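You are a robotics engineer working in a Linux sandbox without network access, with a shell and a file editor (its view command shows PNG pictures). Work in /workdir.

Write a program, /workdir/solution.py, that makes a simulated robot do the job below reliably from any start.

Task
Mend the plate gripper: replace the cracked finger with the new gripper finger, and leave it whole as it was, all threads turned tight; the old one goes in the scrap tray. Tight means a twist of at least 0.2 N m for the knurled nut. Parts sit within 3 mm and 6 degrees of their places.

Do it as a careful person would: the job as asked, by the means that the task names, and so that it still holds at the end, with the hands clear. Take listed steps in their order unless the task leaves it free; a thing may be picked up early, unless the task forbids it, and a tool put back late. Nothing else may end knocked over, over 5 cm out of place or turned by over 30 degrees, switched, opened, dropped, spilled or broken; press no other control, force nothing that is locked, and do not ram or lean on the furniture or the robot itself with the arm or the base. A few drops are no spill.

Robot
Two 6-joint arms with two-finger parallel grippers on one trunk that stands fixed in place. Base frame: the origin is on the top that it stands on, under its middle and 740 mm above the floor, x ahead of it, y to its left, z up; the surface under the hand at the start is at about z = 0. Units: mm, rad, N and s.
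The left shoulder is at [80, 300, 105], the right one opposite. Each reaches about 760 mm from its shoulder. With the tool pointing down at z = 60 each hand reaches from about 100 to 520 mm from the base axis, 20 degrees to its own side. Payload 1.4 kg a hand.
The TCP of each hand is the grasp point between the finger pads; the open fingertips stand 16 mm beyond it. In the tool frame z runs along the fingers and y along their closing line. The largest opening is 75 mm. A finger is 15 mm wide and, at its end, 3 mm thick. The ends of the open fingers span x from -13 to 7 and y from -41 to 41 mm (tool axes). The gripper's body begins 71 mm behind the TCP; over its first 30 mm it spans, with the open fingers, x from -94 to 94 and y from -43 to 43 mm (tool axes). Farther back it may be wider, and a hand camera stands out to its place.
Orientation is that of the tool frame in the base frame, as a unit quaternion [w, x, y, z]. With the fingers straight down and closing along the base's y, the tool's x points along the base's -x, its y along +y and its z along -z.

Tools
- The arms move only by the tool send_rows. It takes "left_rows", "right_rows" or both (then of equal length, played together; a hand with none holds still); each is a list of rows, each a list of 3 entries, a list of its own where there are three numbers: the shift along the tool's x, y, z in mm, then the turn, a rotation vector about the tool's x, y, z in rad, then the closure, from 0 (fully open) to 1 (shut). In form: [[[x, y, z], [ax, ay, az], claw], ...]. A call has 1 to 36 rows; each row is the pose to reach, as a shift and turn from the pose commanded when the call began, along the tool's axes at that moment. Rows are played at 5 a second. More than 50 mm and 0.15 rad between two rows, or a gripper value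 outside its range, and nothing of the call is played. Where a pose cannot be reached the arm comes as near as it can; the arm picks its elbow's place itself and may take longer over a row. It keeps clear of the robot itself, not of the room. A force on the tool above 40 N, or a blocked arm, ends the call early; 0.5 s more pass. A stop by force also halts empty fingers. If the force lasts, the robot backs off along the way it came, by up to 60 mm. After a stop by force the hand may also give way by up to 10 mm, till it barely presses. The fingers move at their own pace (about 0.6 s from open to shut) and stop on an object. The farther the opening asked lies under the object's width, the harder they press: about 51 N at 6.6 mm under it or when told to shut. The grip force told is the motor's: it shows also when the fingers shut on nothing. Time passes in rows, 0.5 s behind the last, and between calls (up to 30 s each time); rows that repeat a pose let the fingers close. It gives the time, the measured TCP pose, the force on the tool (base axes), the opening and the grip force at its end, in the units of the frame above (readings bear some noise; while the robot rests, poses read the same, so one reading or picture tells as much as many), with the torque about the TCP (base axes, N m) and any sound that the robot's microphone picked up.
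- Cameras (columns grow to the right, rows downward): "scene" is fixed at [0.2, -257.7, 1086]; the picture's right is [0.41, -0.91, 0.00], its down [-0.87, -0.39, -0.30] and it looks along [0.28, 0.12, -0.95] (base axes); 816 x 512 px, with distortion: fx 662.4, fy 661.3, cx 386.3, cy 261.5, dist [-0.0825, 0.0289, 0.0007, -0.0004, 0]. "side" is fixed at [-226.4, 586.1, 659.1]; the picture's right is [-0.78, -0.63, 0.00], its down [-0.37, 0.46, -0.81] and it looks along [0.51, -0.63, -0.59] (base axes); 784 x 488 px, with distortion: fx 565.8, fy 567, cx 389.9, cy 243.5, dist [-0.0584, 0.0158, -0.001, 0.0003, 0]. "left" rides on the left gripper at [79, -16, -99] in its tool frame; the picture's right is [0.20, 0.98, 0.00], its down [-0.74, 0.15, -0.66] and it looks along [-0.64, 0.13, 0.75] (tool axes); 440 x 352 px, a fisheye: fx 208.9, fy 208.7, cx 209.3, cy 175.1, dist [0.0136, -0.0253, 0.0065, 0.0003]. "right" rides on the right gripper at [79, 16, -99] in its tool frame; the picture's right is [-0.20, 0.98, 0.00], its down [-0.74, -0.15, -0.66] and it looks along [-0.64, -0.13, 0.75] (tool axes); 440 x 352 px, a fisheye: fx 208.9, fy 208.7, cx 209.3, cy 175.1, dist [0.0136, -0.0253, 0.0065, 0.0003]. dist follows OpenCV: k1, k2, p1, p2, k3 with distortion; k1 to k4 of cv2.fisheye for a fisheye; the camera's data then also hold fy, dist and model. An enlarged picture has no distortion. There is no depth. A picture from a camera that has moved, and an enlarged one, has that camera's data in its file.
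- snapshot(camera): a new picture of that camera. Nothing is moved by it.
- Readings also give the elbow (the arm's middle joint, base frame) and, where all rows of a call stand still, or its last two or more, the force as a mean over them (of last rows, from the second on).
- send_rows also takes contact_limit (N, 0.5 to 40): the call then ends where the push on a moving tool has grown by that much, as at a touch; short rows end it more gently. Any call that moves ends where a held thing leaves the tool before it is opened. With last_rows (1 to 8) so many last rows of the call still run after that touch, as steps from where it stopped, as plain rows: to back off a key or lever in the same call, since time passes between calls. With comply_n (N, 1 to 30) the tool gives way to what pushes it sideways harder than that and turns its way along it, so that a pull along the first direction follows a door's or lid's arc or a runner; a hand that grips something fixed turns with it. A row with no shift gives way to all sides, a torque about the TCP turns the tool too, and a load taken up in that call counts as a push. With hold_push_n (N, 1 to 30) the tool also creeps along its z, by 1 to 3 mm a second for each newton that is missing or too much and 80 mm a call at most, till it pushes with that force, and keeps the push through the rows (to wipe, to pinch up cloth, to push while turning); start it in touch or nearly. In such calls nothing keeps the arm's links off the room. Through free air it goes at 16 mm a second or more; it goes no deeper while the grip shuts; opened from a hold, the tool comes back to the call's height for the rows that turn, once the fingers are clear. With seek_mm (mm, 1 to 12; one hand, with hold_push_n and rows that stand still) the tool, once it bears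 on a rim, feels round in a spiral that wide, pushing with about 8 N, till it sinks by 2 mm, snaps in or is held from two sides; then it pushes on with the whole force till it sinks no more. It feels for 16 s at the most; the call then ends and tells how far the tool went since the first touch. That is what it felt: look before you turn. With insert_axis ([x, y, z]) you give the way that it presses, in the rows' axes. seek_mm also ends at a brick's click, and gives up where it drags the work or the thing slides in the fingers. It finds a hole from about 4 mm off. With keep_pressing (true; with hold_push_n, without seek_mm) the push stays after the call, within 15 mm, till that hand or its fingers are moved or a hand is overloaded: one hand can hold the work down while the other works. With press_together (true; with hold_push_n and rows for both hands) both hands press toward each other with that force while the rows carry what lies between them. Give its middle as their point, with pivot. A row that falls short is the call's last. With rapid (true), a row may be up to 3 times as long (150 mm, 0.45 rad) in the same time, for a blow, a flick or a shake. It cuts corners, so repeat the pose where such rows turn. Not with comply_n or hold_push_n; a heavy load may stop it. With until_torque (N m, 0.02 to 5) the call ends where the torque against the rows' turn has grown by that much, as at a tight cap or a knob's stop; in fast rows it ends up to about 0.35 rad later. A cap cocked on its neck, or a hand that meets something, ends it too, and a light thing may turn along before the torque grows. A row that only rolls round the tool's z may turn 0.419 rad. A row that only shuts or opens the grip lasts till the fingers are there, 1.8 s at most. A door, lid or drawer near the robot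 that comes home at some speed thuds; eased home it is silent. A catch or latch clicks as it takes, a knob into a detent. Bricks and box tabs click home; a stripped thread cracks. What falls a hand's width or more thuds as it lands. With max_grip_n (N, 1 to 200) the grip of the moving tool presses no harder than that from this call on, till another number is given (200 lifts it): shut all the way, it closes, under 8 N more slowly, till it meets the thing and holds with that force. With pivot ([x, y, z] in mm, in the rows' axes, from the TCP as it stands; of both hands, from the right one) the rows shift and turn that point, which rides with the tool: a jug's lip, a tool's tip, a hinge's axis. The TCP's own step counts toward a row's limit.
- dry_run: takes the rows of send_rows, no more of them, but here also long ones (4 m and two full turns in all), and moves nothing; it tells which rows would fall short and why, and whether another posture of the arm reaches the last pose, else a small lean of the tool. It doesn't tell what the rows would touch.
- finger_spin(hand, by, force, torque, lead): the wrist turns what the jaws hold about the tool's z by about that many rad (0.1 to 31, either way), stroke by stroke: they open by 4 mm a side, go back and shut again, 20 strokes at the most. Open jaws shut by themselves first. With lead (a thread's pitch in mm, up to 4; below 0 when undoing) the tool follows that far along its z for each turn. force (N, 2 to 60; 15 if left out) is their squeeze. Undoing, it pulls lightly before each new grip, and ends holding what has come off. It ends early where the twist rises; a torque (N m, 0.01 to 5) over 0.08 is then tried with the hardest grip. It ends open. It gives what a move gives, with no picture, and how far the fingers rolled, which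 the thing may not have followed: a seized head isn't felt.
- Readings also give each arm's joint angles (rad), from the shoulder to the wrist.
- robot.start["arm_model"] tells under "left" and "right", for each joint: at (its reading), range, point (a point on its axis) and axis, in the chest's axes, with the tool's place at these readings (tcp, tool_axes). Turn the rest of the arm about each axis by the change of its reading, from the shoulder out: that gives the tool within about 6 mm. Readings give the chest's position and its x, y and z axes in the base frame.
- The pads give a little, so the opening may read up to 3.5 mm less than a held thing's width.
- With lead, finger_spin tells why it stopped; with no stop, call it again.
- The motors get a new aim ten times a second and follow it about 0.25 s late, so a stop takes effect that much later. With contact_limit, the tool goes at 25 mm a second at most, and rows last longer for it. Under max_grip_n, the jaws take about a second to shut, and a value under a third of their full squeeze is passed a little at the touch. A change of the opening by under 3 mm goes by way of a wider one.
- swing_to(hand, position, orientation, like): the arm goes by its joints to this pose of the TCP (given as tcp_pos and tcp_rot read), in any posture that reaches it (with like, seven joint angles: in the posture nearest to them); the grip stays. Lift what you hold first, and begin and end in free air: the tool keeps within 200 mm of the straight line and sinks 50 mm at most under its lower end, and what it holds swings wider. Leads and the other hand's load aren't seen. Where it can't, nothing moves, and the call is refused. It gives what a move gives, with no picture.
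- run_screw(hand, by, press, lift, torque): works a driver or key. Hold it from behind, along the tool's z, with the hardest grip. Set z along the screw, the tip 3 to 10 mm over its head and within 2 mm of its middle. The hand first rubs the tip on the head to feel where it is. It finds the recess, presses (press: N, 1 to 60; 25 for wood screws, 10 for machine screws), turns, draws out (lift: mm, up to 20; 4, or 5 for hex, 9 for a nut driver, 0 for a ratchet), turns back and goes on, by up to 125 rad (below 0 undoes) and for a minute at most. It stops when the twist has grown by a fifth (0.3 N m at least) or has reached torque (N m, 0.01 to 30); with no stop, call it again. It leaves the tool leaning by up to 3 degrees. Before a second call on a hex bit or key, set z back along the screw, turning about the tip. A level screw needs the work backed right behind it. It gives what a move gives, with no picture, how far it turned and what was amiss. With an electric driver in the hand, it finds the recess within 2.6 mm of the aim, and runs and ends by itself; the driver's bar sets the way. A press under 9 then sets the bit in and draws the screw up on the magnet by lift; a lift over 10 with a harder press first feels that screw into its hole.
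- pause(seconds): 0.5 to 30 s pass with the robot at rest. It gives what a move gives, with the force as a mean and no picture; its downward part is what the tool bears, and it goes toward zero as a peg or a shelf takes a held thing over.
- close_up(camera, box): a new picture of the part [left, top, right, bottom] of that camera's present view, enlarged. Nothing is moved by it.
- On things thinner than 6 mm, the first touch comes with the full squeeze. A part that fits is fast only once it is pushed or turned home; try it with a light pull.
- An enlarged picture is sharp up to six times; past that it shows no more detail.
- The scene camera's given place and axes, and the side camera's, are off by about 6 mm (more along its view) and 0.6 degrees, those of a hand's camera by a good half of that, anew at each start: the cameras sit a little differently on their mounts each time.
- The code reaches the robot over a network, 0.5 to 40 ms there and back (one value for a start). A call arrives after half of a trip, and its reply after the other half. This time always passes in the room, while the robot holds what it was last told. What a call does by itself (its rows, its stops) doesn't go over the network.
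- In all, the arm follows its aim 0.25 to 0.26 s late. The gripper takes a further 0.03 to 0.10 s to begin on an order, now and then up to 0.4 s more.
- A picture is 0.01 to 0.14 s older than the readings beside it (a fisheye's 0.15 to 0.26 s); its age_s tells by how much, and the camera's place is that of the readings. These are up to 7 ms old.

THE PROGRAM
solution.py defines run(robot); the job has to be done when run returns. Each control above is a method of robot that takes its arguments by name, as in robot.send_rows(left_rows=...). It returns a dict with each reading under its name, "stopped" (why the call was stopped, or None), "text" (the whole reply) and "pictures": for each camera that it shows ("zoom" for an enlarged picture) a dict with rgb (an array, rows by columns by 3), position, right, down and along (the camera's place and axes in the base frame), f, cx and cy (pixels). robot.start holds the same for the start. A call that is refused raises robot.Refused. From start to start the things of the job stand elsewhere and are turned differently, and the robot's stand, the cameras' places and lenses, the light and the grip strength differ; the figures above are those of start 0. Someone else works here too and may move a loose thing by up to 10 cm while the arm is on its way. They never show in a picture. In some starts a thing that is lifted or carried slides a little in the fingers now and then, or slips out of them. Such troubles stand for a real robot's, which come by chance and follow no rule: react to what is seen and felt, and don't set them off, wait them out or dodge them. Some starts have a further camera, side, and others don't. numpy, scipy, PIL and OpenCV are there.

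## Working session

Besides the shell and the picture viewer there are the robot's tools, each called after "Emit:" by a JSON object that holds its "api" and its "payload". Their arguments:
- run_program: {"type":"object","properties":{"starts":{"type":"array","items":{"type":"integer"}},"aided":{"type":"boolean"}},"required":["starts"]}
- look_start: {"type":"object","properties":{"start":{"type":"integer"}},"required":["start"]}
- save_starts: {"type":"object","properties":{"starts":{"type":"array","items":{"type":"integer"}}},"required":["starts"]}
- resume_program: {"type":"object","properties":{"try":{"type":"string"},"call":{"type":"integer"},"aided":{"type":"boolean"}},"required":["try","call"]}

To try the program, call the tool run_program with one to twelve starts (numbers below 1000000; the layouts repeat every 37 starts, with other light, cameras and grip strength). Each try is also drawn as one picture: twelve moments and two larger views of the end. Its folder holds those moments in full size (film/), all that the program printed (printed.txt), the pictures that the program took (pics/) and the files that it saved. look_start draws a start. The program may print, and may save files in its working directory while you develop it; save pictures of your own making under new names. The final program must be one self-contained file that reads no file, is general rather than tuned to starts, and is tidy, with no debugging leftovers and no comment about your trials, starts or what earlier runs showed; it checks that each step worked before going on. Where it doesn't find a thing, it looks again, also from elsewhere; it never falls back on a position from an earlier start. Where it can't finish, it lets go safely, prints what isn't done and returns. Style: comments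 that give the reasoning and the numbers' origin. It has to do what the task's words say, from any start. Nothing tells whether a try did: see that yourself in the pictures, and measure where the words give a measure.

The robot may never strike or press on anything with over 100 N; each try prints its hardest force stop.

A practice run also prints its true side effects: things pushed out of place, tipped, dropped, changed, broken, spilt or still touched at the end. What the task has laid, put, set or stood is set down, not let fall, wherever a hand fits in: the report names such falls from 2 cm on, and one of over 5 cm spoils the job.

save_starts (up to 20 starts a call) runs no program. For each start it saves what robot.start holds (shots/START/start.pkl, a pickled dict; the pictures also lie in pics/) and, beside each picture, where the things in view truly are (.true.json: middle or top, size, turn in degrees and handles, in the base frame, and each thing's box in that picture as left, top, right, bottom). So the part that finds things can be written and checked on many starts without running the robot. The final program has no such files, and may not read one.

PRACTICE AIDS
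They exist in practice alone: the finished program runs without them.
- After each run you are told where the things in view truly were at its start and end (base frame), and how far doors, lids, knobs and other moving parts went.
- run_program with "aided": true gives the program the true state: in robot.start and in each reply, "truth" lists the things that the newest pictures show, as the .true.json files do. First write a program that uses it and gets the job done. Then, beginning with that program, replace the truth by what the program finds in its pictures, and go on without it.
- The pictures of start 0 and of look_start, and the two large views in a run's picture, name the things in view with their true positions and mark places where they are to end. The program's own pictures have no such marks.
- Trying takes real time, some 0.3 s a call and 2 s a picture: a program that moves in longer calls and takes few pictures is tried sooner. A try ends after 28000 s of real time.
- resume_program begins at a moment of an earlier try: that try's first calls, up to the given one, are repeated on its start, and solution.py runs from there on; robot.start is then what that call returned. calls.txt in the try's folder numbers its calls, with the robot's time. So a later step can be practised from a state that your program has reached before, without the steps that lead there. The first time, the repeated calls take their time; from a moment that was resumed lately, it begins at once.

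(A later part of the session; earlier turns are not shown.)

```bash
cd /workdir && cat src/d_*.py src/e_*.py
```

```text
# ---------------------------------------------------------------- an arm

# How far each joint stays behind its aim on account of friction, going up and going down (rad).
# These are means over long free moves; each arm refines them as it goes.
FRICTION = np.array([[0.006, 0.020, 0.013, 0.014, 0.016, 0.014],
                     [-0.006, -0.021, -0.021, -0.014, -0.015, -0.013]])
JOINTS = [0, 1, 3, 4, 5, 6]  # the third of the seven readings is no joint on this arm
LEVER = np.array([1, 1, 1, 150, 150, 150])  # weighs a turn as the shift that it makes 150 mm away
ROW = np.array([42, 0.135])  # a row may be 50 mm and 0.15 rad long
PAD_GIVE = 3.5  # the opening may read so much less than what is held


class Arm:
    """Moves one hand to true poses, although its joints rub and its readings are off.

    Friction: every joint is aimed beyond its goal by as much as it stays behind.
    Readings: the true pose is that of the joints plus an offset each, on a base that is
    shifted a little. A Kalman filter learns these twelve numbers from the hand's camera.
    """

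    def __init__(self, robot, side):
        self.robot, self.side = robot, side
        model, chest = robot.start["arm_model"][side], np.array(robot.start["chest position"])
        self.zero = np.array(model["at"])[JOINTS]
        self.points = np.array(model["point"])[JOINTS] + chest
        self.axes = unit(np.array(model["axis"])[JOINTS])
        self.zero_tool = pose(model["tcp"] + chest, Rotation.from_matrix(np.array(model["tool_axes"]).T).as_matrix())
        self.base = self.points[0] * [1, 1, 0]
        # Room at the stops for the friction's lead; the elbow is straight at 0.24 and is kept bent.
        self.low, self.high = np.array(model["range"])[JOINTS].T + [[0.035], [-0.035]]
        self.low[2] = 0.55
        self.friction = FRICTION.copy()
        self.error = np.zeros(12)
        self.doubt = np.diag(np.r_[[0.04] * 6, 12, 12, 2, 0.005, 0.005, 0.015] ** 2)
        self.claw, self.load, self.calibrated = 0.0, None, False
        self.read(robot.start)
        self.aim = None  # the joint angles of the commanded pose
        self.lens = View(robot.start["pictures"][side])
        self.eye = inv(self.read_tool) @ self.lens.pose  # the camera's pose in tool axes
        self.body = Shape(body_solids(self.eye[:3, 3]), 12).points
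        self.jaw = Shape(jaw_solids(0)[:2], 5).points

    # -- kinematics

    def links(self, q):
        """The tool's pose at joint angles q, with a point on each joint's axis and the axes."""
        T, points, axes = np.eye(4), [], []
        for point, axis, angle in zip(self.points, self.axes, q - self.zero):
            points.append(apply(T, point))
            axes.append(T[:3, :3] @ axis)
            R = cv2.Rodrigues(axis * angle)[0]
            T = T @ pose(point - R @ point, R)
        return T @ self.zero_tool, np.array(points), np.array(axes)

    def jacobian(self, q):
        T, points, axes = self.links(q)
        return np.c_[np.cross(axes, T[:3, 3] - points), axes].T

    def tool(self, q=None):
        """The true pose of the tool, at the present readings or at q."""
        return nudge(self.error[6:]) @ self.links((self.q if q is None else q) + self.error[:6])[0]

    def camera(self):
        return self.tool() @ self.eye

    def height(self):
        return self.tool()[2, 3]

    def bearing(self, point):
        return np.arctan2(point[1] - self.base[1], point[0] - self.base[0])

    def distance(self, point):
        return norm((point - self.base)[:2])

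    def solids(self):
        """A rough hull of the arm as it stands, to tell what it hides."""
        T, points, _ = self.links(self.q)
        cube = box(-35, 35, -35, 35, -35, 35)
        return [(np.vstack([a + cube, b + cube]), WHITE) for a, b in zip(points[1:], points[2:])] + [
            (apply(T, corners), colours) for corners, colours in body_solids(self.eye[:3, 3]) + jaw_solids(self.opening)]

    def hull(self, opening):
        """Points on the edges of the hand, in tool axes."""
        jaw = self.jaw + [0, opening / 2, 0]
        return np.vstack([jaw, jaw * [1, -1, 1], self.body])

    def joints(self, T, near=None, lean=False):
        """Readings at which the tool truly has pose T, or None where there are none.
        With lean, the tool may tilt by up to half a radian where the reach needs it."""
        if near is None:  # the first joint sets the bearing, and the last one takes it out of the yaw
            bearing = self.bearing(T[:3, 3])
            near = np.r_[bearing, self.zero[1:5], wrapped(bearing - heading(T) + np.pi)]
        goal = inv(nudge(self.error[6:])) @ T
        weight = np.array([1, 1, 1, 10, 10, 150]) if lean else LEVER

        def off(q):
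            return gap(goal, self.links(q + self.error[:6])[0])

        def slope(q):
            J = self.jacobian(q + self.error[:6])
            J[3:] -= np.cross(off(q)[3:], J[3:], axis=0) / 2  # turns don't simply add while some tilt is left
            return weight[:, None] * J

        fit = least_squares(lambda q: weight * off(q), np.clip(near, self.low + 1e-6, self.high - 1e-6), slope,
                            bounds=(self.low, self.high), xtol=1e-4, ftol=1e-3, max_nfev=40)
        return fit.x if norm(fit.fun) < (5 if lean else 0.3) else None

    def between(self, a, b, step):
        """Joint angles from a to b, in steps that move the hand by about that many mm."""
        n = int(norm(LEVER * (self.jacobian((a + b) / 2) @ (b - a))) / step) + 1
        return [a + (b - a) * (i + 1) / n for i in range(n)]

    def read(self, reply):
        """Takes in a reply. The joints read to 0.1 degree only; the tool's pose refines them."""
        side = self.side
        self.read_tool = pose(reply[side + "_tcp_pos"],
                              Rotation.from_quat(np.roll(reply[side + "_tcp_rot"], -1)).as_matrix())
        q = np.array(reply[side + "_joint angles"])[JOINTS]
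        weight = 1 / np.array([0.12] * 3 + [0.001] * 3)
        A = np.vstack([weight[:, None] * self.jacobian(q), np.eye(6) / 0.0006])
        b = np.r_[weight * gap(self.links(q)[0], self.read_tool), np.zeros(6)]
        self.q = q + np.linalg.lstsq(A, b, rcond=None)[0]
        self.opening = reply[side + "_gripper_width"]
        self.torque = np.array(reply[side + "_torque"]) @ self.read_tool[:3, 2]  # about the tool's z
        self.pressing = reply[side + "_contact_force"][2] > 11  # downward; in free air friction shows as up to 7 N

    def learn(self, tool, noise):
        """Takes in a true pose of the tool that was seen, with its covariance (base axes)."""
        # The gears have about 0.2 degree of play, so a part of each offset is new every time.
        self.doubt[:6, :6] += np.eye(6) * 0.003 ** 2
        now = self.tool()
        H = np.c_[self.jacobian(self.q + self.error[:6]), np.eye(6)]
        H[:3, 9:] = np.cross(np.eye(3), now[:3, 3]).T
        gain = self.doubt @ H.T @ inv(H @ self.doubt @ H.T + noise)
        self.error += gain @ gap(now, tool)
        self.doubt -= gain @ H @ self.doubt

    # -- motion

    def anchor(self):
        """Rows count from the commanded pose, which no reading tells: this sets it to the present one."""
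        self.aim = np.clip(self.q, self.low, self.high)
        T = self.links(self.aim)[0]
        with suppress(self.robot.Refused):  # close to the robot's body; the stop there has set it nearly so
            self.read(self.robot.swing_to(hand=self.side, position=T[:3, 3].tolist(),
                                          orientation=np.roll(Rotation.from_matrix(T[:3, :3]).as_quat(), 1).tolist()))

    def send(self, aims, hold=1, **options):
        """Plays a list of joint aims as rows; gives the reason where they were stopped."""
        if self.aim is None:
            self.anchor()
        longest = ROW * (3 if options.get("rapid") else 1)
        poses, last = [], self.aim
        for aim in aims:
            step = gap(self.links(last)[0], self.links(aim)[0])
            n = int(max([norm(step[:3]), norm(step[3:])] / longest)) + 1
            poses += [last + (aim - last) * (i + 1) / n for i in range(n)]
            last = aim
        poses += [last] * hold
        stopped = None
        while poses and not stopped:
            part, poses = poses[:36], poses[36:]
            back = inv(self.links(self.aim)[0])
            steps = [twist(back @ self.links(q)[0]) for q in part]
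            rows = [[s[:3].tolist(), s[3:].tolist(), self.claw] for s in steps]
            reply = self.robot.send_rows(**{self.side + "_rows": rows}, **options)
            self.read(reply)
            self.aim = part[-1]
            stopped = reply["stopped"] or ("out of reach" if "out of reach" in reply["text"] else None)
        if stopped:
            self.anchor()
        if self.load and self.opening < self.held_width - PAD_GIVE:
            thing = self.load
            thing.T, thing.holder, self.load = thing.where(), None, None
            raise Lost(thing)
        return stopped

    def follow(self, path, hold=1, **options):
        """Goes through joint angles, each joint aimed ahead by its friction in the way that it goes."""
        aims, last, self.way = [], self.q, np.zeros(6)
        for q in path:
            moving = np.abs(q - last) > 0.0004
            self.way = np.where(moving, np.sign(q - last), self.way)
            lead = np.select([self.way > 0, self.way < 0], self.friction, self.friction.mean(0))
            if not aims:  # take up the friction first, so that all joints set off together
                aims.append(last + lead)
            aims.append(q + lead)
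            last = np.where(moving, q, last)
        return self.send(aims, hold, **options)

    def through(self, poses, lean=False):
        """Joint angles for poses that follow on from the present one."""
        path = [self.q]
        for T in poses:
            q = self.joints(T, path[-1], lean)
            path.append(self.joints(T, path[-1], True) if q is None else q)
            if path[-1] is None:
                raise Trouble("a place is out of the %s arm's reach" % self.side)
        return path[1:]

    def go(self, goal, speed=60, hold=1):
        """Goes along the straight line to a pose, at that many mm a second."""
        start = self.tool()
        step = gap(start, goal)
        n = int(max(norm(step[:3]) / (speed * 0.2), norm(step[3:]) / 0.11)) + 1
        return self.follow(self.through([moved(start, step * (i + 1) / n) for i in range(n)]), hold)

    def settle(self, goal, tolerance=0.5, tries=4):
        """Brings the tool to rest on a pose nearby, unless it presses on something."""
        target = self.through([goal])
        for _ in range(tries):
            off = gap(self.tool(), goal)
            if self.pressing or norm(off[:3]) < tolerance and norm(off[3:]) < 0.015 * tolerance:
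                break
            before = self.q
            if self.follow(target):
                break
            for j in np.flatnonzero(self.way):
                row, lag = int(self.way[j] < 0), self.aim[j] - self.q[j]
                if (self.q - before)[j] * self.way[j] > 0.001 or abs(lag) > abs(self.friction[row, j]):
                    self.friction[row, j] += 0.8 * (lag - self.friction[row, j])
            self.friction = np.clip(self.friction / FRICTION, 0.4, 1.6) * FRICTION

    def rock(self, angle):
        """Rolls the wrist to and fro, and keeps pressing as it does."""
        self.send([self.aim + [0, 0, 0, 0, 0, roll * angle] for roll in (0.5, 1, 1, 0.3, -0.3, -1, -1, -0.5, 0)])

    def relax(self):
        """Stops pushing, so that the hand stays where it is when it lets go."""
        self.send([self.q], 0)

    def grip(self, opening):
        """Sets the jaws, with the arm at rest."""
        self.claw = float(np.clip(1 - opening / 75, 0, 1))
        self.send([], 3)


# ---------------------------------------------------------------- looking

def spots(view, camera, colour, size):
    """The pixels round which a patch of that colour, about size mm wide, is likeliest.
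    Light and glare change how far a colour lies from the table's, but hardly in which direction."""
    uv = view.pixels(apply(inv(camera), TABLE_GRID))
    columns, rows = uv[view.shows(uv)].astype(int).T
    way = tone(colour, 0.75) - tone(TABLE, 0.75)  # brightness counts less than hue
    seen = (tone(view.rgb, 0.75) - tone(np.median(view.rgb[rows, columns], axis=0), 0.75)) / norm(way)
    along = seen @ unit(way)
    like = np.maximum(np.minimum(along, 1) - norm(seen - along[..., None] * unit(way), axis=-1), 0)
    return peaks(like, size * view.f / camera[2, 3])


def peaks(picture, size):
    soft = cv2.GaussianBlur(picture, (0, 0), max(0.8, size / 3), borderType=cv2.BORDER_CONSTANT)
    width = 2 * int(max(size / 2, 4)) + 1
    rows, columns = np.nonzero((soft >= cv2.dilate(soft, np.ones((width, width)))) & (soft > 0.03))
    return np.c_[columns, rows][np.argsort(-soft[rows, columns])]


def on_level(view, camera, uv, height):
    """Where the ray of a pixel meets a level plane; camera is the camera's true pose."""
    ray = camera[:3, :3] @ view.rays(uv)[0]
    return camera[:3, 3] + ray * (height - camera[2, 3]) / min(ray[2], -1e-3)


def convincing(fit, thing, share):
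    """Does a fit have the thing's colours, that share of its outline, and more than a scrap of it in sight?"""
    return fit.hued and fit.share > share and fit.count > len(thing.shape.points) / 12


# The part of the table that the arms can work on.
TABLE_GRID = np.array([[x, y, 0] for x in range(80, 561, 20) for y in range(-480, 481, 20)], float)
CHANGE = 0.08   # in log colour; the scene's grain makes less than that
JAW_ROOM = 18   # 9 mm a side allow for the arm's errors away from the plate gripper
TIGHT_ROOM = 8  # will do for a part that the hand's camera has just measured


class Thing:
    """A shape with its pose in the base frame, or in the tool's while a hand holds it.
    margin is the room to leave for what is not known of its place."""

    def __init__(self, name, solids, spacing, margin=0.0, glossy=False):
        self.name, self.solids, self.shape, self.margin = name, solids, Shape(solids, spacing, glossy), margin
        self.T, self.holder = None, None

    def where(self):
        return self.T if self.holder is None else self.holder.tool() @ self.T

    def centre(self):
        return apply(self.where(), self.shape.middle)


class Part(Thing):
    """A thing that belongs at pose seat on the plate gripper. It can lie on the table with any of the rolls
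    about its x axis, the right way up first. It is held at one of the points holds, with the TCP at one of the
    heights above that, and with one of the yaws; the best of each come first."""

    def __init__(self, name, solids, colour, seat, rolls, holds, heights, yaws):
        super().__init__(name, solids, 2.0, glossy=True)
        self.colour, self.seat, self.holds, self.heights, self.yaws = colour, seat, holds, heights, yaws
< truncated lines 301-373 >
..., height)) @ part.where())
        return norm(off[:2]) < 2.5 and off[2] < 2 and (tilt(part.where()) if part is self.nut else norm(off[3:])) < 0.07

    def standing(self, besides=None):
        return [t for t in self.things if t.T is not None and not t.holder and t is not besides]

    def around(self, camera, subject, arm=None):
        """What may hide the subject or lie behind it, in the axes of an arm's camera or the scene's."""
        back = inv(camera)
        others = [(t.shape, back @ t.where()) for t in self.things
                  if t.T is not None and t not in (subject, self.fixtures)]
        if arm:
            return others + [(Shape(jaw_solids(arm.opening) + PALM, 500), inv(arm.eye))]
        return others + [(Shape(a.solids(), 500), back) for a in self.arms]

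    def picture(self, camera):
        return View(self.robot.snapshot(camera=camera)["pictures"][camera])

    def enlarged(self, points, arm=None, grain=0.67):
        """An enlarged picture of some points, given in the axes of an arm's camera or the scene's, with
        pixels grain mm wide. Finer ones would only show what the solids leave out, such as the nut's knurls."""
        lens = arm.lens if arm else self.scene
        size, uv = np.array(lens.rgb.shape[1::-1]), lens.pixels(points)
        low = np.clip(uv.min(0) - 20, 0, size - 70)
        box = np.r_[low, np.clip(uv.max(0) + 20, low + 70, size)].astype(int).tolist()
        picture = self.robot.close_up(camera=arm.side if arm else "scene", box=box)["pictures"]["zoom"]
        return View(picture, points[:, 2].mean() / grain)

    # -- with the scene camera

    def hunt(self, thing, shape, point, stances, reach):
        """The best fit of a shape within reach mm of a point, at any yaw. A stance is its pose about that point."""
        back = inv(self.overhead)
        radius = norm(apply(stances[0], shape.corners)[:, :2], axis=1).max()
        view = self.enlarged(apply(back, point + lathe(0, 0, (radius + reach / 2, 0))))
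        n = int(np.pi * radius * view.f / (4.5 * norm(apply(back, point)))) + 1  # its ends are within 4.5 px of a guess
        guesses = [back @ flat(*point, 2 * np.pi * k / n) @ stance for stance in stances for k in range(n)]
        # The camera's given place is off by about 8 mm and 0.01 rad until the plate gripper has been seen.
        spread = [20, 20, 8, 0.01, 0.01, 0.2] if thing is self.unit else [20, 20, 2, 0.01, 0.01, 0.2]
        return best_fit(view, shape, guesses, back @ pose(point), reach, spread,
                        self.around(self.overhead, thing), self.overhead[2, :3])

    def search(self, thing, colour, size, mark, reach, shape=None):
        """Finds a thing that stands on the table by a patch of colour, size mm wide, at its point mark."""
        view = self.picture("scene")
        parts = [part.shape for part in self.parts]  # they may lie on it
        others = [other for other in self.around(self.overhead, thing) if other[0] not in parts]
        best, tried = None, 0
        for uv in spots(view, self.overhead, colour, size):
            point = on_level(view, self.overhead, uv, mark[2])
            hidden = np.isfinite(cast(others, view.rays(uv), self.overhead[2, :3])[0][0])
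            if hidden or norm((TABLE_GRID - point)[:, :2], axis=1).min() > 150:
                continue
            fit, tried = self.hunt(thing, shape or thing.shape, point, [pose(-np.array(mark))], reach), tried + 1
            if fit and fit.share > 0.5 and fit.count > 50 and (best is None or fit.share > best.share):
                best = fit
            if tried == 10 or best and best.share > 0.6:
                break
        if best:
            thing.T = self.rested(thing, self.overhead @ best.T)
            if thing is self.unit:
                self.overhead = thing.T @ inv(best.T)
        return best is not None

    def find_unit(self):
        whole = self.unit.solids + [(apply(part.seat, corners), colours) for part in (
            self.old, self.clamp, self.nut, self.other_nut) for corners, colours in part.solids]
        return self.search(self.unit, YELLOW[0], 80, (72, SPAN / 2, 62), 30, Shape(whole, 10))

    def find_leaflet(self):
        return self.search(self.leaflet, PAPER, 250, (-20, 0, 135), 150)

    def find_tray(self):
        return self.search(self.tray, RED[0], 110, (0, 0, 15), 40)

    def find_rest(self):
        return self.search(self.rest, WHITE[0], 60, (0, 0, 5), 45)

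    def find_spare(self):
        if self.find_rest():
            fit = self.hunt(self.new, self.new.shape, self.rest.T[:3, 3] + [0, 0, REST_TOP],
                            self.new.stances[:1], 10)
            if fit and fit.share > 0.4:
                self.new.T = self.overhead @ fit.T
                return True
        return False

    def rested(self, part, T, may_roll=True):
        """Where a part comes to lie that is let down at pose T: its middle sinks as low as it can."""
        if part not in self.parts:
            return flat(*T[:2, 3], 0, heading(T))
        if self.on_stud(T) and T[2, 2] > 0.9:
            return T
        middle, points = apply(T, part.shape.middle), apply(T, part.shape.points)
        aside, level = points[:, :2] - middle[:2], turn([0, 0, heading(T)])
        # Seen from far above, and 2 mm within its outline, lest it is hung on something that it lies next to.
        above = pose((*middle[:2], 1e4))
        rays = unit(np.c_[aside - 2 * unit(aside), np.full(len(points), -1e4)])
        under = [(t.shape, inv(above) @ t.T) for t in self.standing(part) if t is not self.fixtures]
        ground = np.maximum(1e4 + cast(under, rays, np.array([0, 0, 1]))[0] * rays[:, 2], 0)
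        rise, along, across = linprog([1, 0, 0], -np.c_[np.ones(len(points)), aside @ level[:2, :2]], points[:, 2] - ground,
                                      bounds=[(None, None), (-0.6, 0.6), (-0.6 * may_roll, 0.6 * may_roll)]).x
        return pose(middle + [0, 0, rise], turn(level @ np.arctan([across, -along, 0]))) @ pose(-middle) @ T

    def tumbled(self, part, T):
        """The ways in which a part may lie along the line of pose T, also leaning on something next to it."""
        x, y, _ = apply(T, part.shape.middle)
        leans = (0, 0.5, -0.5) if self.room(apply(T, part.shape.points), part) < 10 else (0,)
        return [self.rested(part, flat(x, y, 0, heading(T) + yaw) @ part.lying(roll_of(stance) + lean), lean == 0)
                for yaw in (0, np.pi) for stance in part.stances for lean in leans]

    def confirm(self, thing, guesses, slant=0.02):
        """The best fit of a thing in the scene's picture, within 12 mm of one of some poses."""
        back = inv(self.overhead)
        frame = back @ flat(*apply(guesses[0], thing.shape.middle), heading(guesses[0]))
        view = self.enlarged(np.vstack([apply(back @ T, thing.shape.corners) for T in guesses]))
        fit = best_fit(view, thing.shape, [back @ T for T in guesses], frame, 12, [8, 8, 2, slant, slant / 2, 0.1],
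                       self.around(self.overhead, thing), self.overhead[2, :3], most=10)
        return fit if fit and convincing(fit, thing, 0.5) else None

    def mistaken(self, part, fit, change):
        """Does a fit show something else: a known part, or what has been there from the start?"""
        middle = apply(fit.T, part.shape.middle)
        known = [other.centre() for other in self.standing(part) if other in self.parts] + [self.other_nut.centre()]
        uv = self.scene.pixels(apply(fit.T, np.vstack(part.shape.cores))).astype(np.float32)
        same = np.median(cv2.remap(change, uv[:, :1], uv[:, 1:], cv2.INTER_LINEAR)) < CHANGE
        return (norm(np.cross(apply(inv(self.overhead), known), unit(middle)), axis=1).min() < 7
                or same and norm(apply(self.overhead, middle) - part.first_place) > 60)

    def clues(self, part, near, view, change):
        """Points where the scene has changed or shows a part's colour, the nearest to a point first."""
        size = np.ptp(part.shape.corners[:, 0]) / 2
        uv = np.vstack([peaks(np.minimum(change, 0.5) - CHANGE, size * view.f / self.overhead[2, 3]),
                        spots(view, self.overhead, part.colour, size)])
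        points, origin = [near], self.overhead[:3, 3]
        if len(uv):
            depth = cast(self.around(self.overhead, part), view.rays(uv), self.overhead[2, :3])[0]
            rays = view.rays(uv) @ self.overhead[:3, :3].T
            seen = origin + rays * np.minimum(depth, -origin[2] / rays[:, 2])[:, None]
            for point in sorted(seen[seen[:, 2] < 80], key=lambda point: norm(point - near)):
                if norm((np.array(points) - point)[:, :2], axis=1).min() > size / 2:
                    points.append(point)
        return points[:12]

    def find_part(self, part, last):
        """Finds a part that was last at that pose: it may have fallen or been moved."""
        seated = norm((last - self.unit.T)[:2, 3]) < 30 and self.confirm(part, [self.seat(part)])
        found = [(seated.worth, seated)] if seated else []
        view = self.picture("scene")
        change = norm(tone(view.rgb, 0) - tone(self.first_scene.rgb, 0), axis=-1)
        for point in self.clues(part, apply(last, part.shape.middle), view, change):
            if any(fit.share > 0.75 for _, fit in found):
                break
            level = self.rested(part, flat(*point, heading(last)) @ part.stances[0])
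            point = np.r_[point[:2], apply(level, part.shape.middle)[2] - part.shape.middle[2]]
            fit = self.hunt(part, part.shape, point, part.stances, 10 + np.ptp(part.shape.corners[:, 0]) / 4)
            if not fit or fit.share < 0.3:
                continue
            if convincing(fit, part, 0.75) and not self.mistaken(part, fit, change):
                found.append((0.6 * fit.worth, fit))
            # How it can lie depends on where it is, which each round tells better; so each is trusted more.
            for slant, trust in ((0.15, 0.75), (0.04, 0.95)):
                closer = self.confirm(part, self.tumbled(part, self.overhead @ fit.T), slant)
                if closer and not self.mistaken(part, closer, change):
                    fit = closer
                    found.append((trust * fit.worth, fit))
        if found:
            part.T = self.overhead @ max(found, key=lambda entry: entry[0])[1].T
        return bool(found)

    # -- with a hand's camera

    def calibrate_eye(self, arm):
        """Finds the hand camera's place on its mount from the outline of the open jaws."""
        given = inv(arm.eye)
        view = self.enlarged(apply(given, [[0, -45, -25], [0, 45, -25], [-30, 0, 0], [30, 0, 20]]), arm, 0.5)
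        jaws, palm = Shape(jaw_solids(75), 2), [(Shape(PALM, 500), given)]
        # It is off by about 2 mm across its view and 5 mm along it, which is 4 % of the jaws' distance.
        guess = slide(Outline(view, jaws, given, palm, -given[:3, 2]), given, 0.08, scales=np.arange(0.85, 1.16, 0.03))
        fit = Fit([view], jaws, guess, given, [2.5, 2.5, 6] + [0.006] * 3, np.eye(4), palm, -given[:3, 2])
        if fit.share > 0.75:  # one jaw alone would give a half
            arm.eye = inv(fit.T)
        return fit.share > 0.75

    def locate(self, arm, close_views):
        """Corrects the arm's pose by the plate gripper, which is screwed down and level."""
        camera = arm.camera()
        prior = inv(camera) @ self.unit.T
        others, up = self.around(camera, self.unit, arm), prior[:3, 2]
        if len(Outline(arm.lens, self.unit.shape, prior, others, up).points) < 200:
            return False
        view = self.picture(arm.side)
        outline = Outline(view, self.unit.shape, prior, others, up)
        # An arm's readings are up to 6 degrees off at first, and under 2 once it has seen the unit.
        searches = [(0.04,)] * arm.calibrated + [(0.16, (-0.08, 0, 0.08), (0.93, 1, 1.07))]
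        for search in searches:
            fit = Fit([view] + close_views, self.unit.shape, slide(outline, prior, *search), prior,
                      [20] * 3 + [0.1] * 3, prior, others, up)
            if fit.share > 0.55:
                tool = self.unit.T @ inv(fit.T) @ inv(arm.eye)
                G = adjoint(pose(-tool[:3, 3]) @ self.unit.T)
                arm.learn(tool, G @ inv(fit.info + np.eye(6) * 1e-3) @ G.T + np.diag([0.1] * 3 + [0.001] * 3) ** 2)
                return True
        return False

    def measure(self, arm, thing, view):
        """Fits a thing to the hand's picture, near where it is thought to lie or to be held."""
        camera = arm.camera()
        T, prior = inv(camera) @ thing.where(), None
        # The picture tells little of a small part's distance, so what is known besides has to fix that.
        if thing.holder:  # it may have slid a little along the pads or pivoted between them
            frame, prior = inv(arm.eye) @ nudge([0, 0, 0, np.pi / 2, 0, 0]), inv(arm.eye) @ thing.held
            spread = [3, 1, 1, 0.03, 0.03, 0.03] if thing is self.nut else [3, 1.5, 1.5, 0.04, 0.04, 0.15]
        elif self.on_stud(thing.T):
            frame, prior, spread = T, T, [0.6, 0.6, 4, 0.03, 0.03, 0.05]
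        else:
            frame, spread = inv(camera) @ pose(thing.centre()), [8, 8, 1, 0.02, 0.02, 0.15]
        step = 3 / norm(np.ptp(thing.shape.corners, axis=0) / 2)  # moves its ends by 3 mm
        turns = [0] if thing is self.nut else range(-4, 5)
        guesses = [frame @ flat(0, 0, 0, k * step) @ inv(frame) @ T for k in turns]
        others, up = self.around(camera, thing, arm), camera[2, :3]
        fit = best_fit(view, thing.shape, guesses, frame, 12, spread, others, up, prior)
        if thing in self.parts and not (fit and fit.share > (0.45 if thing is self.nut else 0.8)):
            # It may have slid or tumbled farther. That is believed where it fits the picture much better.
            free = best_fit(view, thing.shape, guesses, frame, 12, [10] * 3 + [0.2] * 3, others, up)
            if free and free.hued and (not fit or free.share > fit.share + 0.12 and free.count > fit.count):
                fit, thing.held = free, arm.eye @ free.T
        # Half of a finger fits its own mirror image. The nut's knurls and the tray's rim spoil a part of their outlines.
        if not (fit and fit.hued and fit.share > (0.45 if thing in (self.nut, self.tray) else 0.57)):
            return False
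        thing.T = (arm.eye if thing.holder else camera) @ fit.T
        return True

    def look(self, arm, thing=None):
        """Sets an arm, and a thing, right by the hand's camera; tells whether that or else the unit was seen."""
        arm.read(self.robot.pause(seconds=0.5))  # the arm creeps on by up to 2 mm after a move
        if not thing:
            return self.locate(arm, [])
        view = self.enlarged(apply(inv(arm.camera()) @ thing.where(), thing.shape.corners), arm, 0.5 + thing.margin / 3)
        self.locate(arm, [view])
        return self.measure(arm, thing, view)
```

```bash
cd /workdir && cat src/f_*.py src/g_*.py
```

```text
# ---------------------------------------------------------------- getting about

HOVER = 30  # a hand looks from this far above its work: the jaws' tips then clear a part by 10 mm or more
FLOAT = 10  # a deep grip's tips touch the ground 6 mm before the part does
# What a plan leaves unused of each joint's range, for corrections by the camera (rad).
SPARE_RANGE = np.array([0.05, 0.05, 0.1, 0.02, 0.05, 0.15])


class Planner(Bench):
    """Chooses grips, places and routes that keep the hand clear of everything."""

    def room(self, points, besides=None):
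        """How far some points keep from the things that stand about, up to 50 mm; the table doesn't count."""
        return min(t.shape.room(apply(inv(t.T), points), 50 + t.margin) - t.margin for t in self.standing(besides))

    def clear(self, arm, tool, opening, part):
        """Can the hand be there, on that part, with its joints and its jaws free?"""
        outward = unit((tool[:3, 3] - arm.base)[:2]) @ tool[:2, 2]
        # A quick test first: upright, the tool reaches 450 mm from the arm's base; leaning, 350 mm a rad more.
        if (tool[2, 2] > -0.2 or arm.distance(tool[:3, 3]) > 460 + 400 * outward
                or abs(wrapped(arm.bearing(tool[:3, 3]) - heading(tool) + np.pi)) > 2.2):
            return False
        q, points = arm.joints(tool), apply(tool, arm.hull(opening))
        return (q is not None and (np.minimum(q - arm.low, arm.high - q) > SPARE_RANGE).all()
                and min(points[:, 2].min(), self.room(points, part)) > 1)

    def serves(self, arm, part, grip, T, jaw_room=JAW_ROOM):
        """Can that arm hold the part so at pose T, lift it straight off, and get away from the tall things?"""
        opening = part.width(grip) + jaw_room
        # The jaws' tips may touch what the part lies on, and a hand may have seen it a little below the table.
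        least = 2.5 - min(apply(T, part.shape.corners)[:, 2].min(), 0)
        return (all(self.clear(arm, raised(T @ grip, height), opening, part) for height in (least, self.lift_off(T)))
                and self.room(apply(raised(T @ grip, 100), arm.hull(opening)), part) > jaw_room)

    def on_table(self, part):
        return not part.holder and self.room(apply(part.T, part.shape.points), part) > 10 and part.centre()[2] < 16

    def lift_off(self, T):
        """How far a part at pose T has to rise to be free of the stud or the ground."""
        return STUD_TOP + 5 - T[2, 3] if self.on_stud(T) else 15

    def free_places(self, part, near):
        """Poses on the bare table, with 35 mm all round for the jaws. Those near a point come first, unless
        they are within 250 mm of an arm's base or of the post, or over 390 mm out: a hand is cramped there."""
        reach = np.min([norm(TABLE_GRID - arm.base, axis=1) for arm in self.arms], axis=0)
        cramped = np.max([0 * reach, 250 - reach, 250 - norm(TABLE_GRID, axis=1), reach - 390], axis=0)
        for point in TABLE_GRID[np.argsort(norm((TABLE_GRID - near)[:, :2], axis=1) + 10 * cramped)]:
            if self.room(point[None] + [0, 0, 3], part) > 45:
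                for yaw in np.array([0, 1, -1, 2, -2, 3, -3, 4, -4, 5, -5, 6]) * np.pi / 6:
                    T = flat(*point, heading(part.where()) + yaw) @ part.stance()
                    if self.room(apply(T, part.shape.points), part) > 35:
                        yield T

    def options(self, part):
        """All ways of holding a part: the best grips first, each with the nearer arm first."""
        arms = sorted(self.arms, key=lambda arm: arm.distance(self.unit.T[:3, 3]))
        return [(arm, grip) for group in part.grips() for arm in arms for grip in group]

    def plan(self, part, goals, float_by):
        """An arm, a grip and the pose to take the part to: a goal, or else a place on the table from
        which another grip or the other arm gets it there. The jaws may let go float_by above a goal."""
        def reaching(options, T, height=0, jaw_room=JAW_ROOM):
            return (option for option in options if self.serves(option[0], part, option[1], raised(T, height), jaw_room))

        if not goals:
            raise Trouble("there is no room for the %s" % part.name)
        options, givers = self.options(part), []
        for jaw_room in (JAW_ROOM, TIGHT_ROOM):
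            for giver in [(part.holder, inv(part.T))] if part.holder else reaching(options, part.T, 0, jaw_room):
                givers.append(giver)
                for goal in goals:
                    if any(reaching([giver], goal, float_by)):
                        return giver + (goal, True)
            if givers:
                break
        else:
            raise Trouble("no hand gets at the %s" % part.name)
        takers = [option for option in options if any(any(reaching([option], goal, float_by)) for goal in goals[:12])]
        between = (part.centre() + apply(goals[0], part.shape.middle)) / 2
        for place in islice(self.free_places(part, between), 1500) if takers else ():
            giver = next(reaching(givers[:12], place, FLOAT), None)
            if giver and any(reaching(takers[:12], place)):
                return giver + (place, False)
        raise Trouble("no way was found to carry the %s" % part.name)

    def route(self, arm, goal, need=14):
        """Joint angles of the lowest free way to a pose: up, across and down, and where something tall is in
        the way, round it at a fixed distance from the arm's base. Friction lets a fast hand stray by some
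        8 mm, for which it needs room; twice as much if the arm has not seen the unit yet."""
        points = arm.hull(arm.opening)
        if arm.load:
            points = np.vstack([points, apply(arm.load.T, arm.load.shape.points[::3])])
        need = min(need * (2 - arm.calibrated), self.room(apply(raised(arm.tool(), 190 - arm.height()), points)) - 3)

        def drawn_in(T, radius):
            return pose(unit((T[:3, 3] - arm.base) * [1, 1, 0]) * (radius - arm.distance(T[:3, 3]))) @ T

        def free(q):
            placed = apply(arm.tool(q), points)
            return min(placed[:, 2].min(), self.room(placed)) > need

        start, last = arm.tool(), arm.joints(goal)
        last = arm.joints(goal, lean=True) if last is None else last
        for radius in (None, 220, 320) if last is not None else ():
            for height in np.arange(min(start[2, 3], goal[2, 3]), 190, 10):
                ends = [raised(T, max(height - T[2, 3], 0)) for T in (start, goal)]
                poses = [ends[0]] + [drawn_in(T, radius) for T in ends if radius] + [ends[1]]
                corners = [arm.joints(T, arm.q if k < len(poses) / 2 else last, True) for k, T in enumerate(poses)]
                if all(q is not None and free(q) for q in corners) and all(
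                        free(q) for a, b in zip(corners, corners[1:]) for q in arm.between(a, b, 20)):
                    return corners + [last]
        return None

    def travel(self, arm, goal):
        corners, step = self.route(arm, goal), 24 if arm.load else 36
        if corners is None:  # a narrow way is taken slowly
            corners, step = self.route(arm, goal, 3), 12
        if corners is None:
            raise Trouble("the %s hand has no free way" % arm.side)
        # The arm follows 0.25 s late: it is given a row more at each corner, so as not to cut it.
        if arm.follow([q for a, b in zip([arm.q] + corners, corners) for q in arm.between(a, b, step) + [b]]):
            raise Lost()

    def park(self, arm, bearings=(1.4, 1.0, 0.6, 0.3, 0)):
        """Swings an arm out to its own side as far as it can, where it hides little and leaves the other one room."""
        for bearing in np.sign(arm.base[1]) * np.array(bearings):
            goal = flat(*arm.base, bearing) @ downward((220, 0, 130))
            if norm(gap(arm.tool(), goal)[:3]) < 30:
                return
            if self.route(arm, goal):
                return self.travel(arm, goal)

    def use(self, arm):
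        """Makes way for an arm. The first time, it finds out how its camera and its joints are off."""
        for other in self.arms:
            if other is not arm:
                self.park(other)
        bearing = arm.bearing(self.unit.T[:3, 3])
        reach = np.clip(arm.distance(self.unit.T[:3, 3]) - 30, 220, 330)
        eye_known = arm.calibrated
        for aside, back in ((0, 0), (0.25, 30), (-0.25, 30), (0, 70)):
            if arm.calibrated:
                return
            eye_known = eye_known or self.calibrate_eye(arm)
            self.travel(arm, flat(*arm.base, bearing + aside) @ downward((reach - back, 0, 135), -2 * aside))
            arm.calibrated = eye_known and self.look(arm)
        if not arm.calibrated:
            raise Trouble("the %s hand's camera doesn't find the plate gripper" % arm.side)

    def survey(self):
        """Finds everything with the scene camera, the arms first drawn in and then swung aside."""
        for arm in self.arms:
            arm.go(flat(*arm.base, arm.bearing(arm.tool()[:3, 3])) @ downward((220, 0, 135)), 150)
        self.find_unit()
        self.find_leaflet()
        for arm in self.arms:
            self.park(arm)
        if self.unit.T is None and not self.find_unit():
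            raise Trouble("the plate gripper was not found")
        for part in (self.nut, self.other_nut, self.clamp, self.old):
            part.T = self.seat(part)
        if self.leaflet.T is None:
            self.find_leaflet()
        for find, thing in ((self.find_tray, self.tray), (self.find_spare, self.new)):
            self.look_for(thing, find)
        self.first_scene = self.picture("scene")
        for part in self.parts:
            part.first_place = part.centre()

    def look_for(self, thing, find):
        """Tries to find a thing, and again with the arms elsewhere, as they may hide it or shade it."""
        for bearings in ((), (2.0, 0.6), (0.3, 1.0)):
            for arm in self.arms:
                self.park(arm, bearings)
            if find():
                return
        raise Trouble("the %s was not found" % thing.name)

    def review(self):
        """With the arms out of the way, finds the missing things again, and whatever else has moved."""
        last = {thing: thing.T for thing in self.things}
        for part in self.parts:
            if part in self.missing:
                part.T = self.rested(part, part.T)
        for arm in self.arms:
            if arm.height() < 110:
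                arm.go(raised(arm.tool(), 30), 40)
            self.park(arm)
        finders = {self.leaflet: self.find_leaflet, self.tray: self.find_tray, self.rest: self.find_rest}
        finders.update({part: partial(self.find_part, part, last[part]) for part in self.parts})
        for thing in filter(finders.get, self.standing()):
            if thing in self.missing:
                self.look_for(thing, finders[thing])
                self.missing.remove(thing)
            elif not self.on_stud(thing.T):
                fit = self.confirm(thing, [self.rested(thing, thing.T), thing.T])
                if fit:
                    thing.T = self.overhead @ fit.T
                else:  # it may just be hidden; a hand looks again before it touches it
                    finders[thing]()
        self.missing.clear()


# ---------------------------------------------------------------- handling parts

class Handler(Planner):
    """Takes parts up, carries them and puts them down or on, looking before and after each move."""

    def expect(self, arm, thing):
        if not self.look(arm, thing):
            raise Lost(thing)

    def take(self, arm, part, grip):
        """Notes that the shut jaws hold a part. They have drawn it to their middle, and rolled it square
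        to the nearest faces that are as far apart as they are."""
        hold = min(part.holds, key=lambda hold: norm(hold - grip[:3, 3]))
        part.T, part.holder = inv(arm.tool()) @ part.T, arm
        part.T[1, 3] -= apply(part.T, hold)[1]
        askew = wrapped(4 * np.arctan2(grip[2, 1], grip[1, 1])) / 4
        if part is not self.nut and abs(grip[0, 1]) < 0.5 and abs(askew) > 0.1:
            rolled = [part.T @ nudge([*hold, roll, 0, 0]) @ pose(-np.array(hold))
                      for roll in (askew, askew - np.sign(askew) * np.pi / 2)]
            part.T = min(rolled, key=lambda T: abs(part.width(inv(T)) - arm.opening))
        part.held, arm.load, arm.held_width = part.T, part, arm.opening

    def let_go(self, arm, jaw_room=JAW_ROOM):
        part = arm.load
        part.T, part.holder, arm.load = part.where(), None, None
        arm.relax()
        arm.grip(arm.opening + jaw_room)

    def reach_for(self, arm, part, grip):
        """Brings the open jaws down round a part, as far as they get; gives the pose that they were meant for."""
        self.use(arm)
        arm.grip(part.width(grip) + (JAW_ROOM if self.serves(arm, part, grip, part.T) else TIGHT_ROOM))
        self.travel(arm, backed(part.T @ grip, HOVER))
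        upward = part.T[:3, 2]
        for _ in range(3):
            self.expect(arm, part)
            if norm(part.T[:3, 2] - upward) > 0.17:  # it lies otherwise than the grip was chosen for
                raise Lost()
            above = backed(part.T @ grip, HOVER - 8)
            aside = norm(twist(inv(above) @ arm.tool())[:2])
            arm.go(above)
            if aside < 4:  # else the picture was taken too far aside to trust
                break
        if arm.go(part.T @ grip, 40):
            raise Lost(part)
        return part.T @ grip

    def grasp(self, arm, part, grip):
        goal, opening = self.reach_for(arm, part, grip), arm.opening
        if arm.height() > goal[2, 3] + 6:  # a jaw has landed on something
            raise Lost(part)
        arm.settle(goal, 1.0)
        # Where only the jaws' tips can hold it, they feel for the table; they must not bear on it as they shut.
        if apply(goal, arm.hull(opening))[:, 2].min() < 3.5 and not arm.pressing:
            arm.go(raised(goal, -3), 20)
        if arm.pressing:
            arm.relax()
        arm.grip(0)
        if not CLAMP_THICK - PAD_GIVE < arm.opening < part.width(grip) + PAD_GIVE:  # no part is thinner than the clamp
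            arm.grip(opening)
            raise Lost(part)
        self.take(arm, part, grip)

    def pick(self, arm, part, grip):
        self.grasp(arm, part, grip)
        arm.go(raised(arm.tool(), self.lift_off(part.where()) + 3), 30)
        self.look(arm, part)

    def shift(self, part):
        """Slides a part away from something low that it lies against. A jaw may stand on that, and pinch its top."""
        arm, grip = next((option for height in (2, 5) for option in self.options(part) if self.serves(
            option[0], part, option[1], raised(part.T, height), TIGHT_ROOM)), (None, None))
        if arm is None:
            raise Trouble("no hand gets at the %s" % part.name)
        goal, opening = self.reach_for(arm, part, grip), arm.opening
        points = apply(part.T, part.shape.points)
        way = max(lathe(0, 0, (25, 0), sides=12), key=lambda way: sum(self.room(points + k * way, part) for k in (1, 2)))
        arm.grip(0)
        arm.go(pose(way) @ goal, 25)
        arm.relax()
        arm.grip(opening)
        part.T = pose(way) @ part.T
        raise Lost(part)

    def lay(self, arm, part, goal, end=None):
        """Sets the held part down on a level surface, from where it may tip on to pose end."""
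        self.travel(arm, raised(goal @ inv(part.T), 22))
        self.look(arm, part)
        tool = goal @ inv(part.T)
        tips = apply(tool, arm.hull(arm.opening))[:, 2].min()
        # Aimed 3 mm too low, which is about 3 N on this soft arm, so that it surely touches.
        arm.go(raised(tool, max(apply(goal, part.shape.corners)[:, 2].min() - tips, 0) - 3), 30, hold=2)
        self.let_go(arm, JAW_ROOM * (1 if end is None else 2))
        part.T = goal if end is None else end
        arm.go(backed(tool, HOVER))
        self.expect(arm, part)

    def lower(self, arm, part, seat, top, aim, enough):
        """Lowers the held part over a pin whose top is at that height; tells whether it got under enough.
        A pin's chamfer catches 1.8 mm, and the gears' play may leave the hand farther off than that. The arm
        is too soft to slide a part about on the pin, but for its wrist, so it lifts it and aims anew by the picture."""
        allowance = np.zeros(6)
        for attempt in range(5):
            for height in [top + 3, aim][attempt == 0:]:
                arm.go(moved(raised(seat, height - seat[2, 3]), allowance) @ inv(part.T), 20)
            if attempt:
                arm.rock(0.06)  # moves the part by 3 mm to each side
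            self.look(arm, part)
            at = part.where()
            if at[2, 3] < enough:
                return True
            if abs(at[2, 3] - top) < 9:  # it stands on the pin, which tells its distance from the camera
                ray = at[:3, 3] - arm.camera()[:3, 3]
                at = pose(ray * (np.clip(at[2, 3], top, top + 2) - at[2, 3]) / ray[2]) @ at
                part.T = part.held = inv(arm.tool()) @ at
            allowance = np.clip(allowance + 0.7 * gap(at, seat) * [1, 1, 0, 0, 0, 1], -4, 4)
        return False

    def insert(self, arm, part, seat):
        """Lowers the held part over the stud, by the sight of both in one picture; tells whether it went on."""
        def above_stud(height):
            return raised(seat, STUD_TOP + height - seat[2, 3]) @ inv(part.T)

        self.travel(arm, above_stud(14))
        for height in (5, 3):
            if not (self.look(arm, part) or self.look(arm, part)):
                return False
            arm.go(above_stud(height), 20)
        # The soft arm presses with about 1 N for each mm that it is aimed too low. The nut stops on its thread.
        if self.lower(arm, part, seat, STUD_TOP, STUD_TOP - 7, STUD_TOP - 3.5) and (
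                part is self.nut or self.lower(arm, part, seat, PIN_TOP, seat[2, 3] - 5, seat[2, 3] + 3)):
            return True
        arm.go(above_stud(10), 30)
        return False

    def bring(self, part, goals, float_by):
        """Gets a part into a hand that can take it to one of the goals; gives the arm and that goal."""
        for _ in range(5):
            try:
                if part.misses % 3 == 2 and not self.on_stud(part.T):
                    self.shift(part)
                arm, grip, goal, final = self.plan(part, goals, float_by)
                if not part.holder:
                    self.pick(arm, part, grip)
            finally:
                part.misses = 0 if part.holder else part.misses + 1
            if norm(twist(grip @ part.T)[3:]) > 0.2:  # it has rolled or pivoted in the jaws, so the plan may not hold
                continue
            if final:
                return arm, goal
            self.lay(arm, part, goal)
        raise Trouble("no way was found to carry the %s" % part.name)

    def set_aside(self, part, suits=lambda T: True, choice=300):
        arm, goal = self.bring(part, list(islice(filter(suits, self.free_places(part, part.centre())), choice)), FLOAT)
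        self.lay(arm, part, goal)

    def tip_over(self, part):
        """Gives a part a quarter turn towards the right way up: it is set down tilted past its balance.
        That is at 0.5 rad for a finger on its edge, and at 0.9 and 1.0 for the nut on its side and on its head."""
        roll, stance = roll_of(part.stance()), part.stance()
        way, angle = -np.sign(roll), 0.95 if abs(roll) < 2 else 1.2
        places = [T @ inv(stance) for T in islice(self.free_places(part, part.centre()), 300)]
        arm, goal = self.bring(part, [T @ part.lying(roll + way * angle) for T in places], FLOAT)
        self.lay(arm, part, goal, goal @ inv(part.lying(roll + way * angle)) @ part.lying(roll + way * np.pi / 2))

    def turn_over(self, part):
        """Turns a finger over like a page. Held by its head, it is swung till it points down and 0.25 rad beyond.
        Then its tip is set on the table, which pivots it on in the jaws while the head comes down."""
        length, steep, stance = HEAD - TIP, np.pi / 2 - 0.25, part.stance()
        # The tool leans back to take it, so that it needn't lean as far forward. It pivots 12 mm beyond the TCP.
        grip = backed(nudge([HEAD, 0, FINGER_THICK / 2, roll_of(stance), 0, 0]) @ downward((0, 0, 0), 0, -0.5), 12)
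        angles = steep * np.linspace(1, 0, 25) ** 1.5  # slower towards the table, which the tips stay just above
        descent = [backed(downward((TIP + length * np.cos(a), 0, length * np.sin(a) + np.interp(a, [0, 0.3], [8, 2])),
                                   np.pi, np.interp(a, [0, 0.95], [0.3, np.pi - steep - 0.5])), 12) for a in angles]

        def takers(T):
            return [arm for arm in self.arms if self.serves(arm, part, grip, T)]

        if not (self.on_table(part) and takers(part.T)):
            errors = [flat(x, y, 0, x * y / 1000) for x in (10, -10) for y in (10, -10)]  # in laying it down
            return self.set_aside(part, lambda T: all(takers(T @ error) for error in errors), 100)
        arm, opening = takers(part.T)[0], part.width(grip) + JAW_ROOM
        ends = (T @ inv(stance) @ part.stances[0] for T in self.free_places(part, part.centre()))
        end = next((T for T in ends if all(self.clear(arm, T @ tool, opening, part) for tool in descent[::3])), None)
        if end is None:
            raise Trouble("there is no room to turn the %s over" % part.name)
        self.pick(arm, part, grip)
        self.travel(arm, raised(end @ descent[0], 20))
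        arm.go(end @ descent[0], 30)
        arm.send([], 3, max_grip_n=12)  # enough to carry it, and under 1 N at its tip pivots it
        try:
            arm.follow(arm.through([end @ tool for tool in descent]), 2)
            self.let_go(arm)
        finally:
            arm.send([], 1, max_grip_n=200)
        part.T = end
        arm.go(backed(arm.tool(), HOVER))
        self.expect(arm, part)

    def right(self, part):
        """One step towards getting a part the right way up."""
        upside_down = abs(roll_of(part.stance())) > 2
        self.turn_over(part) if upside_down and part is not self.nut else self.tip_over(part)
```

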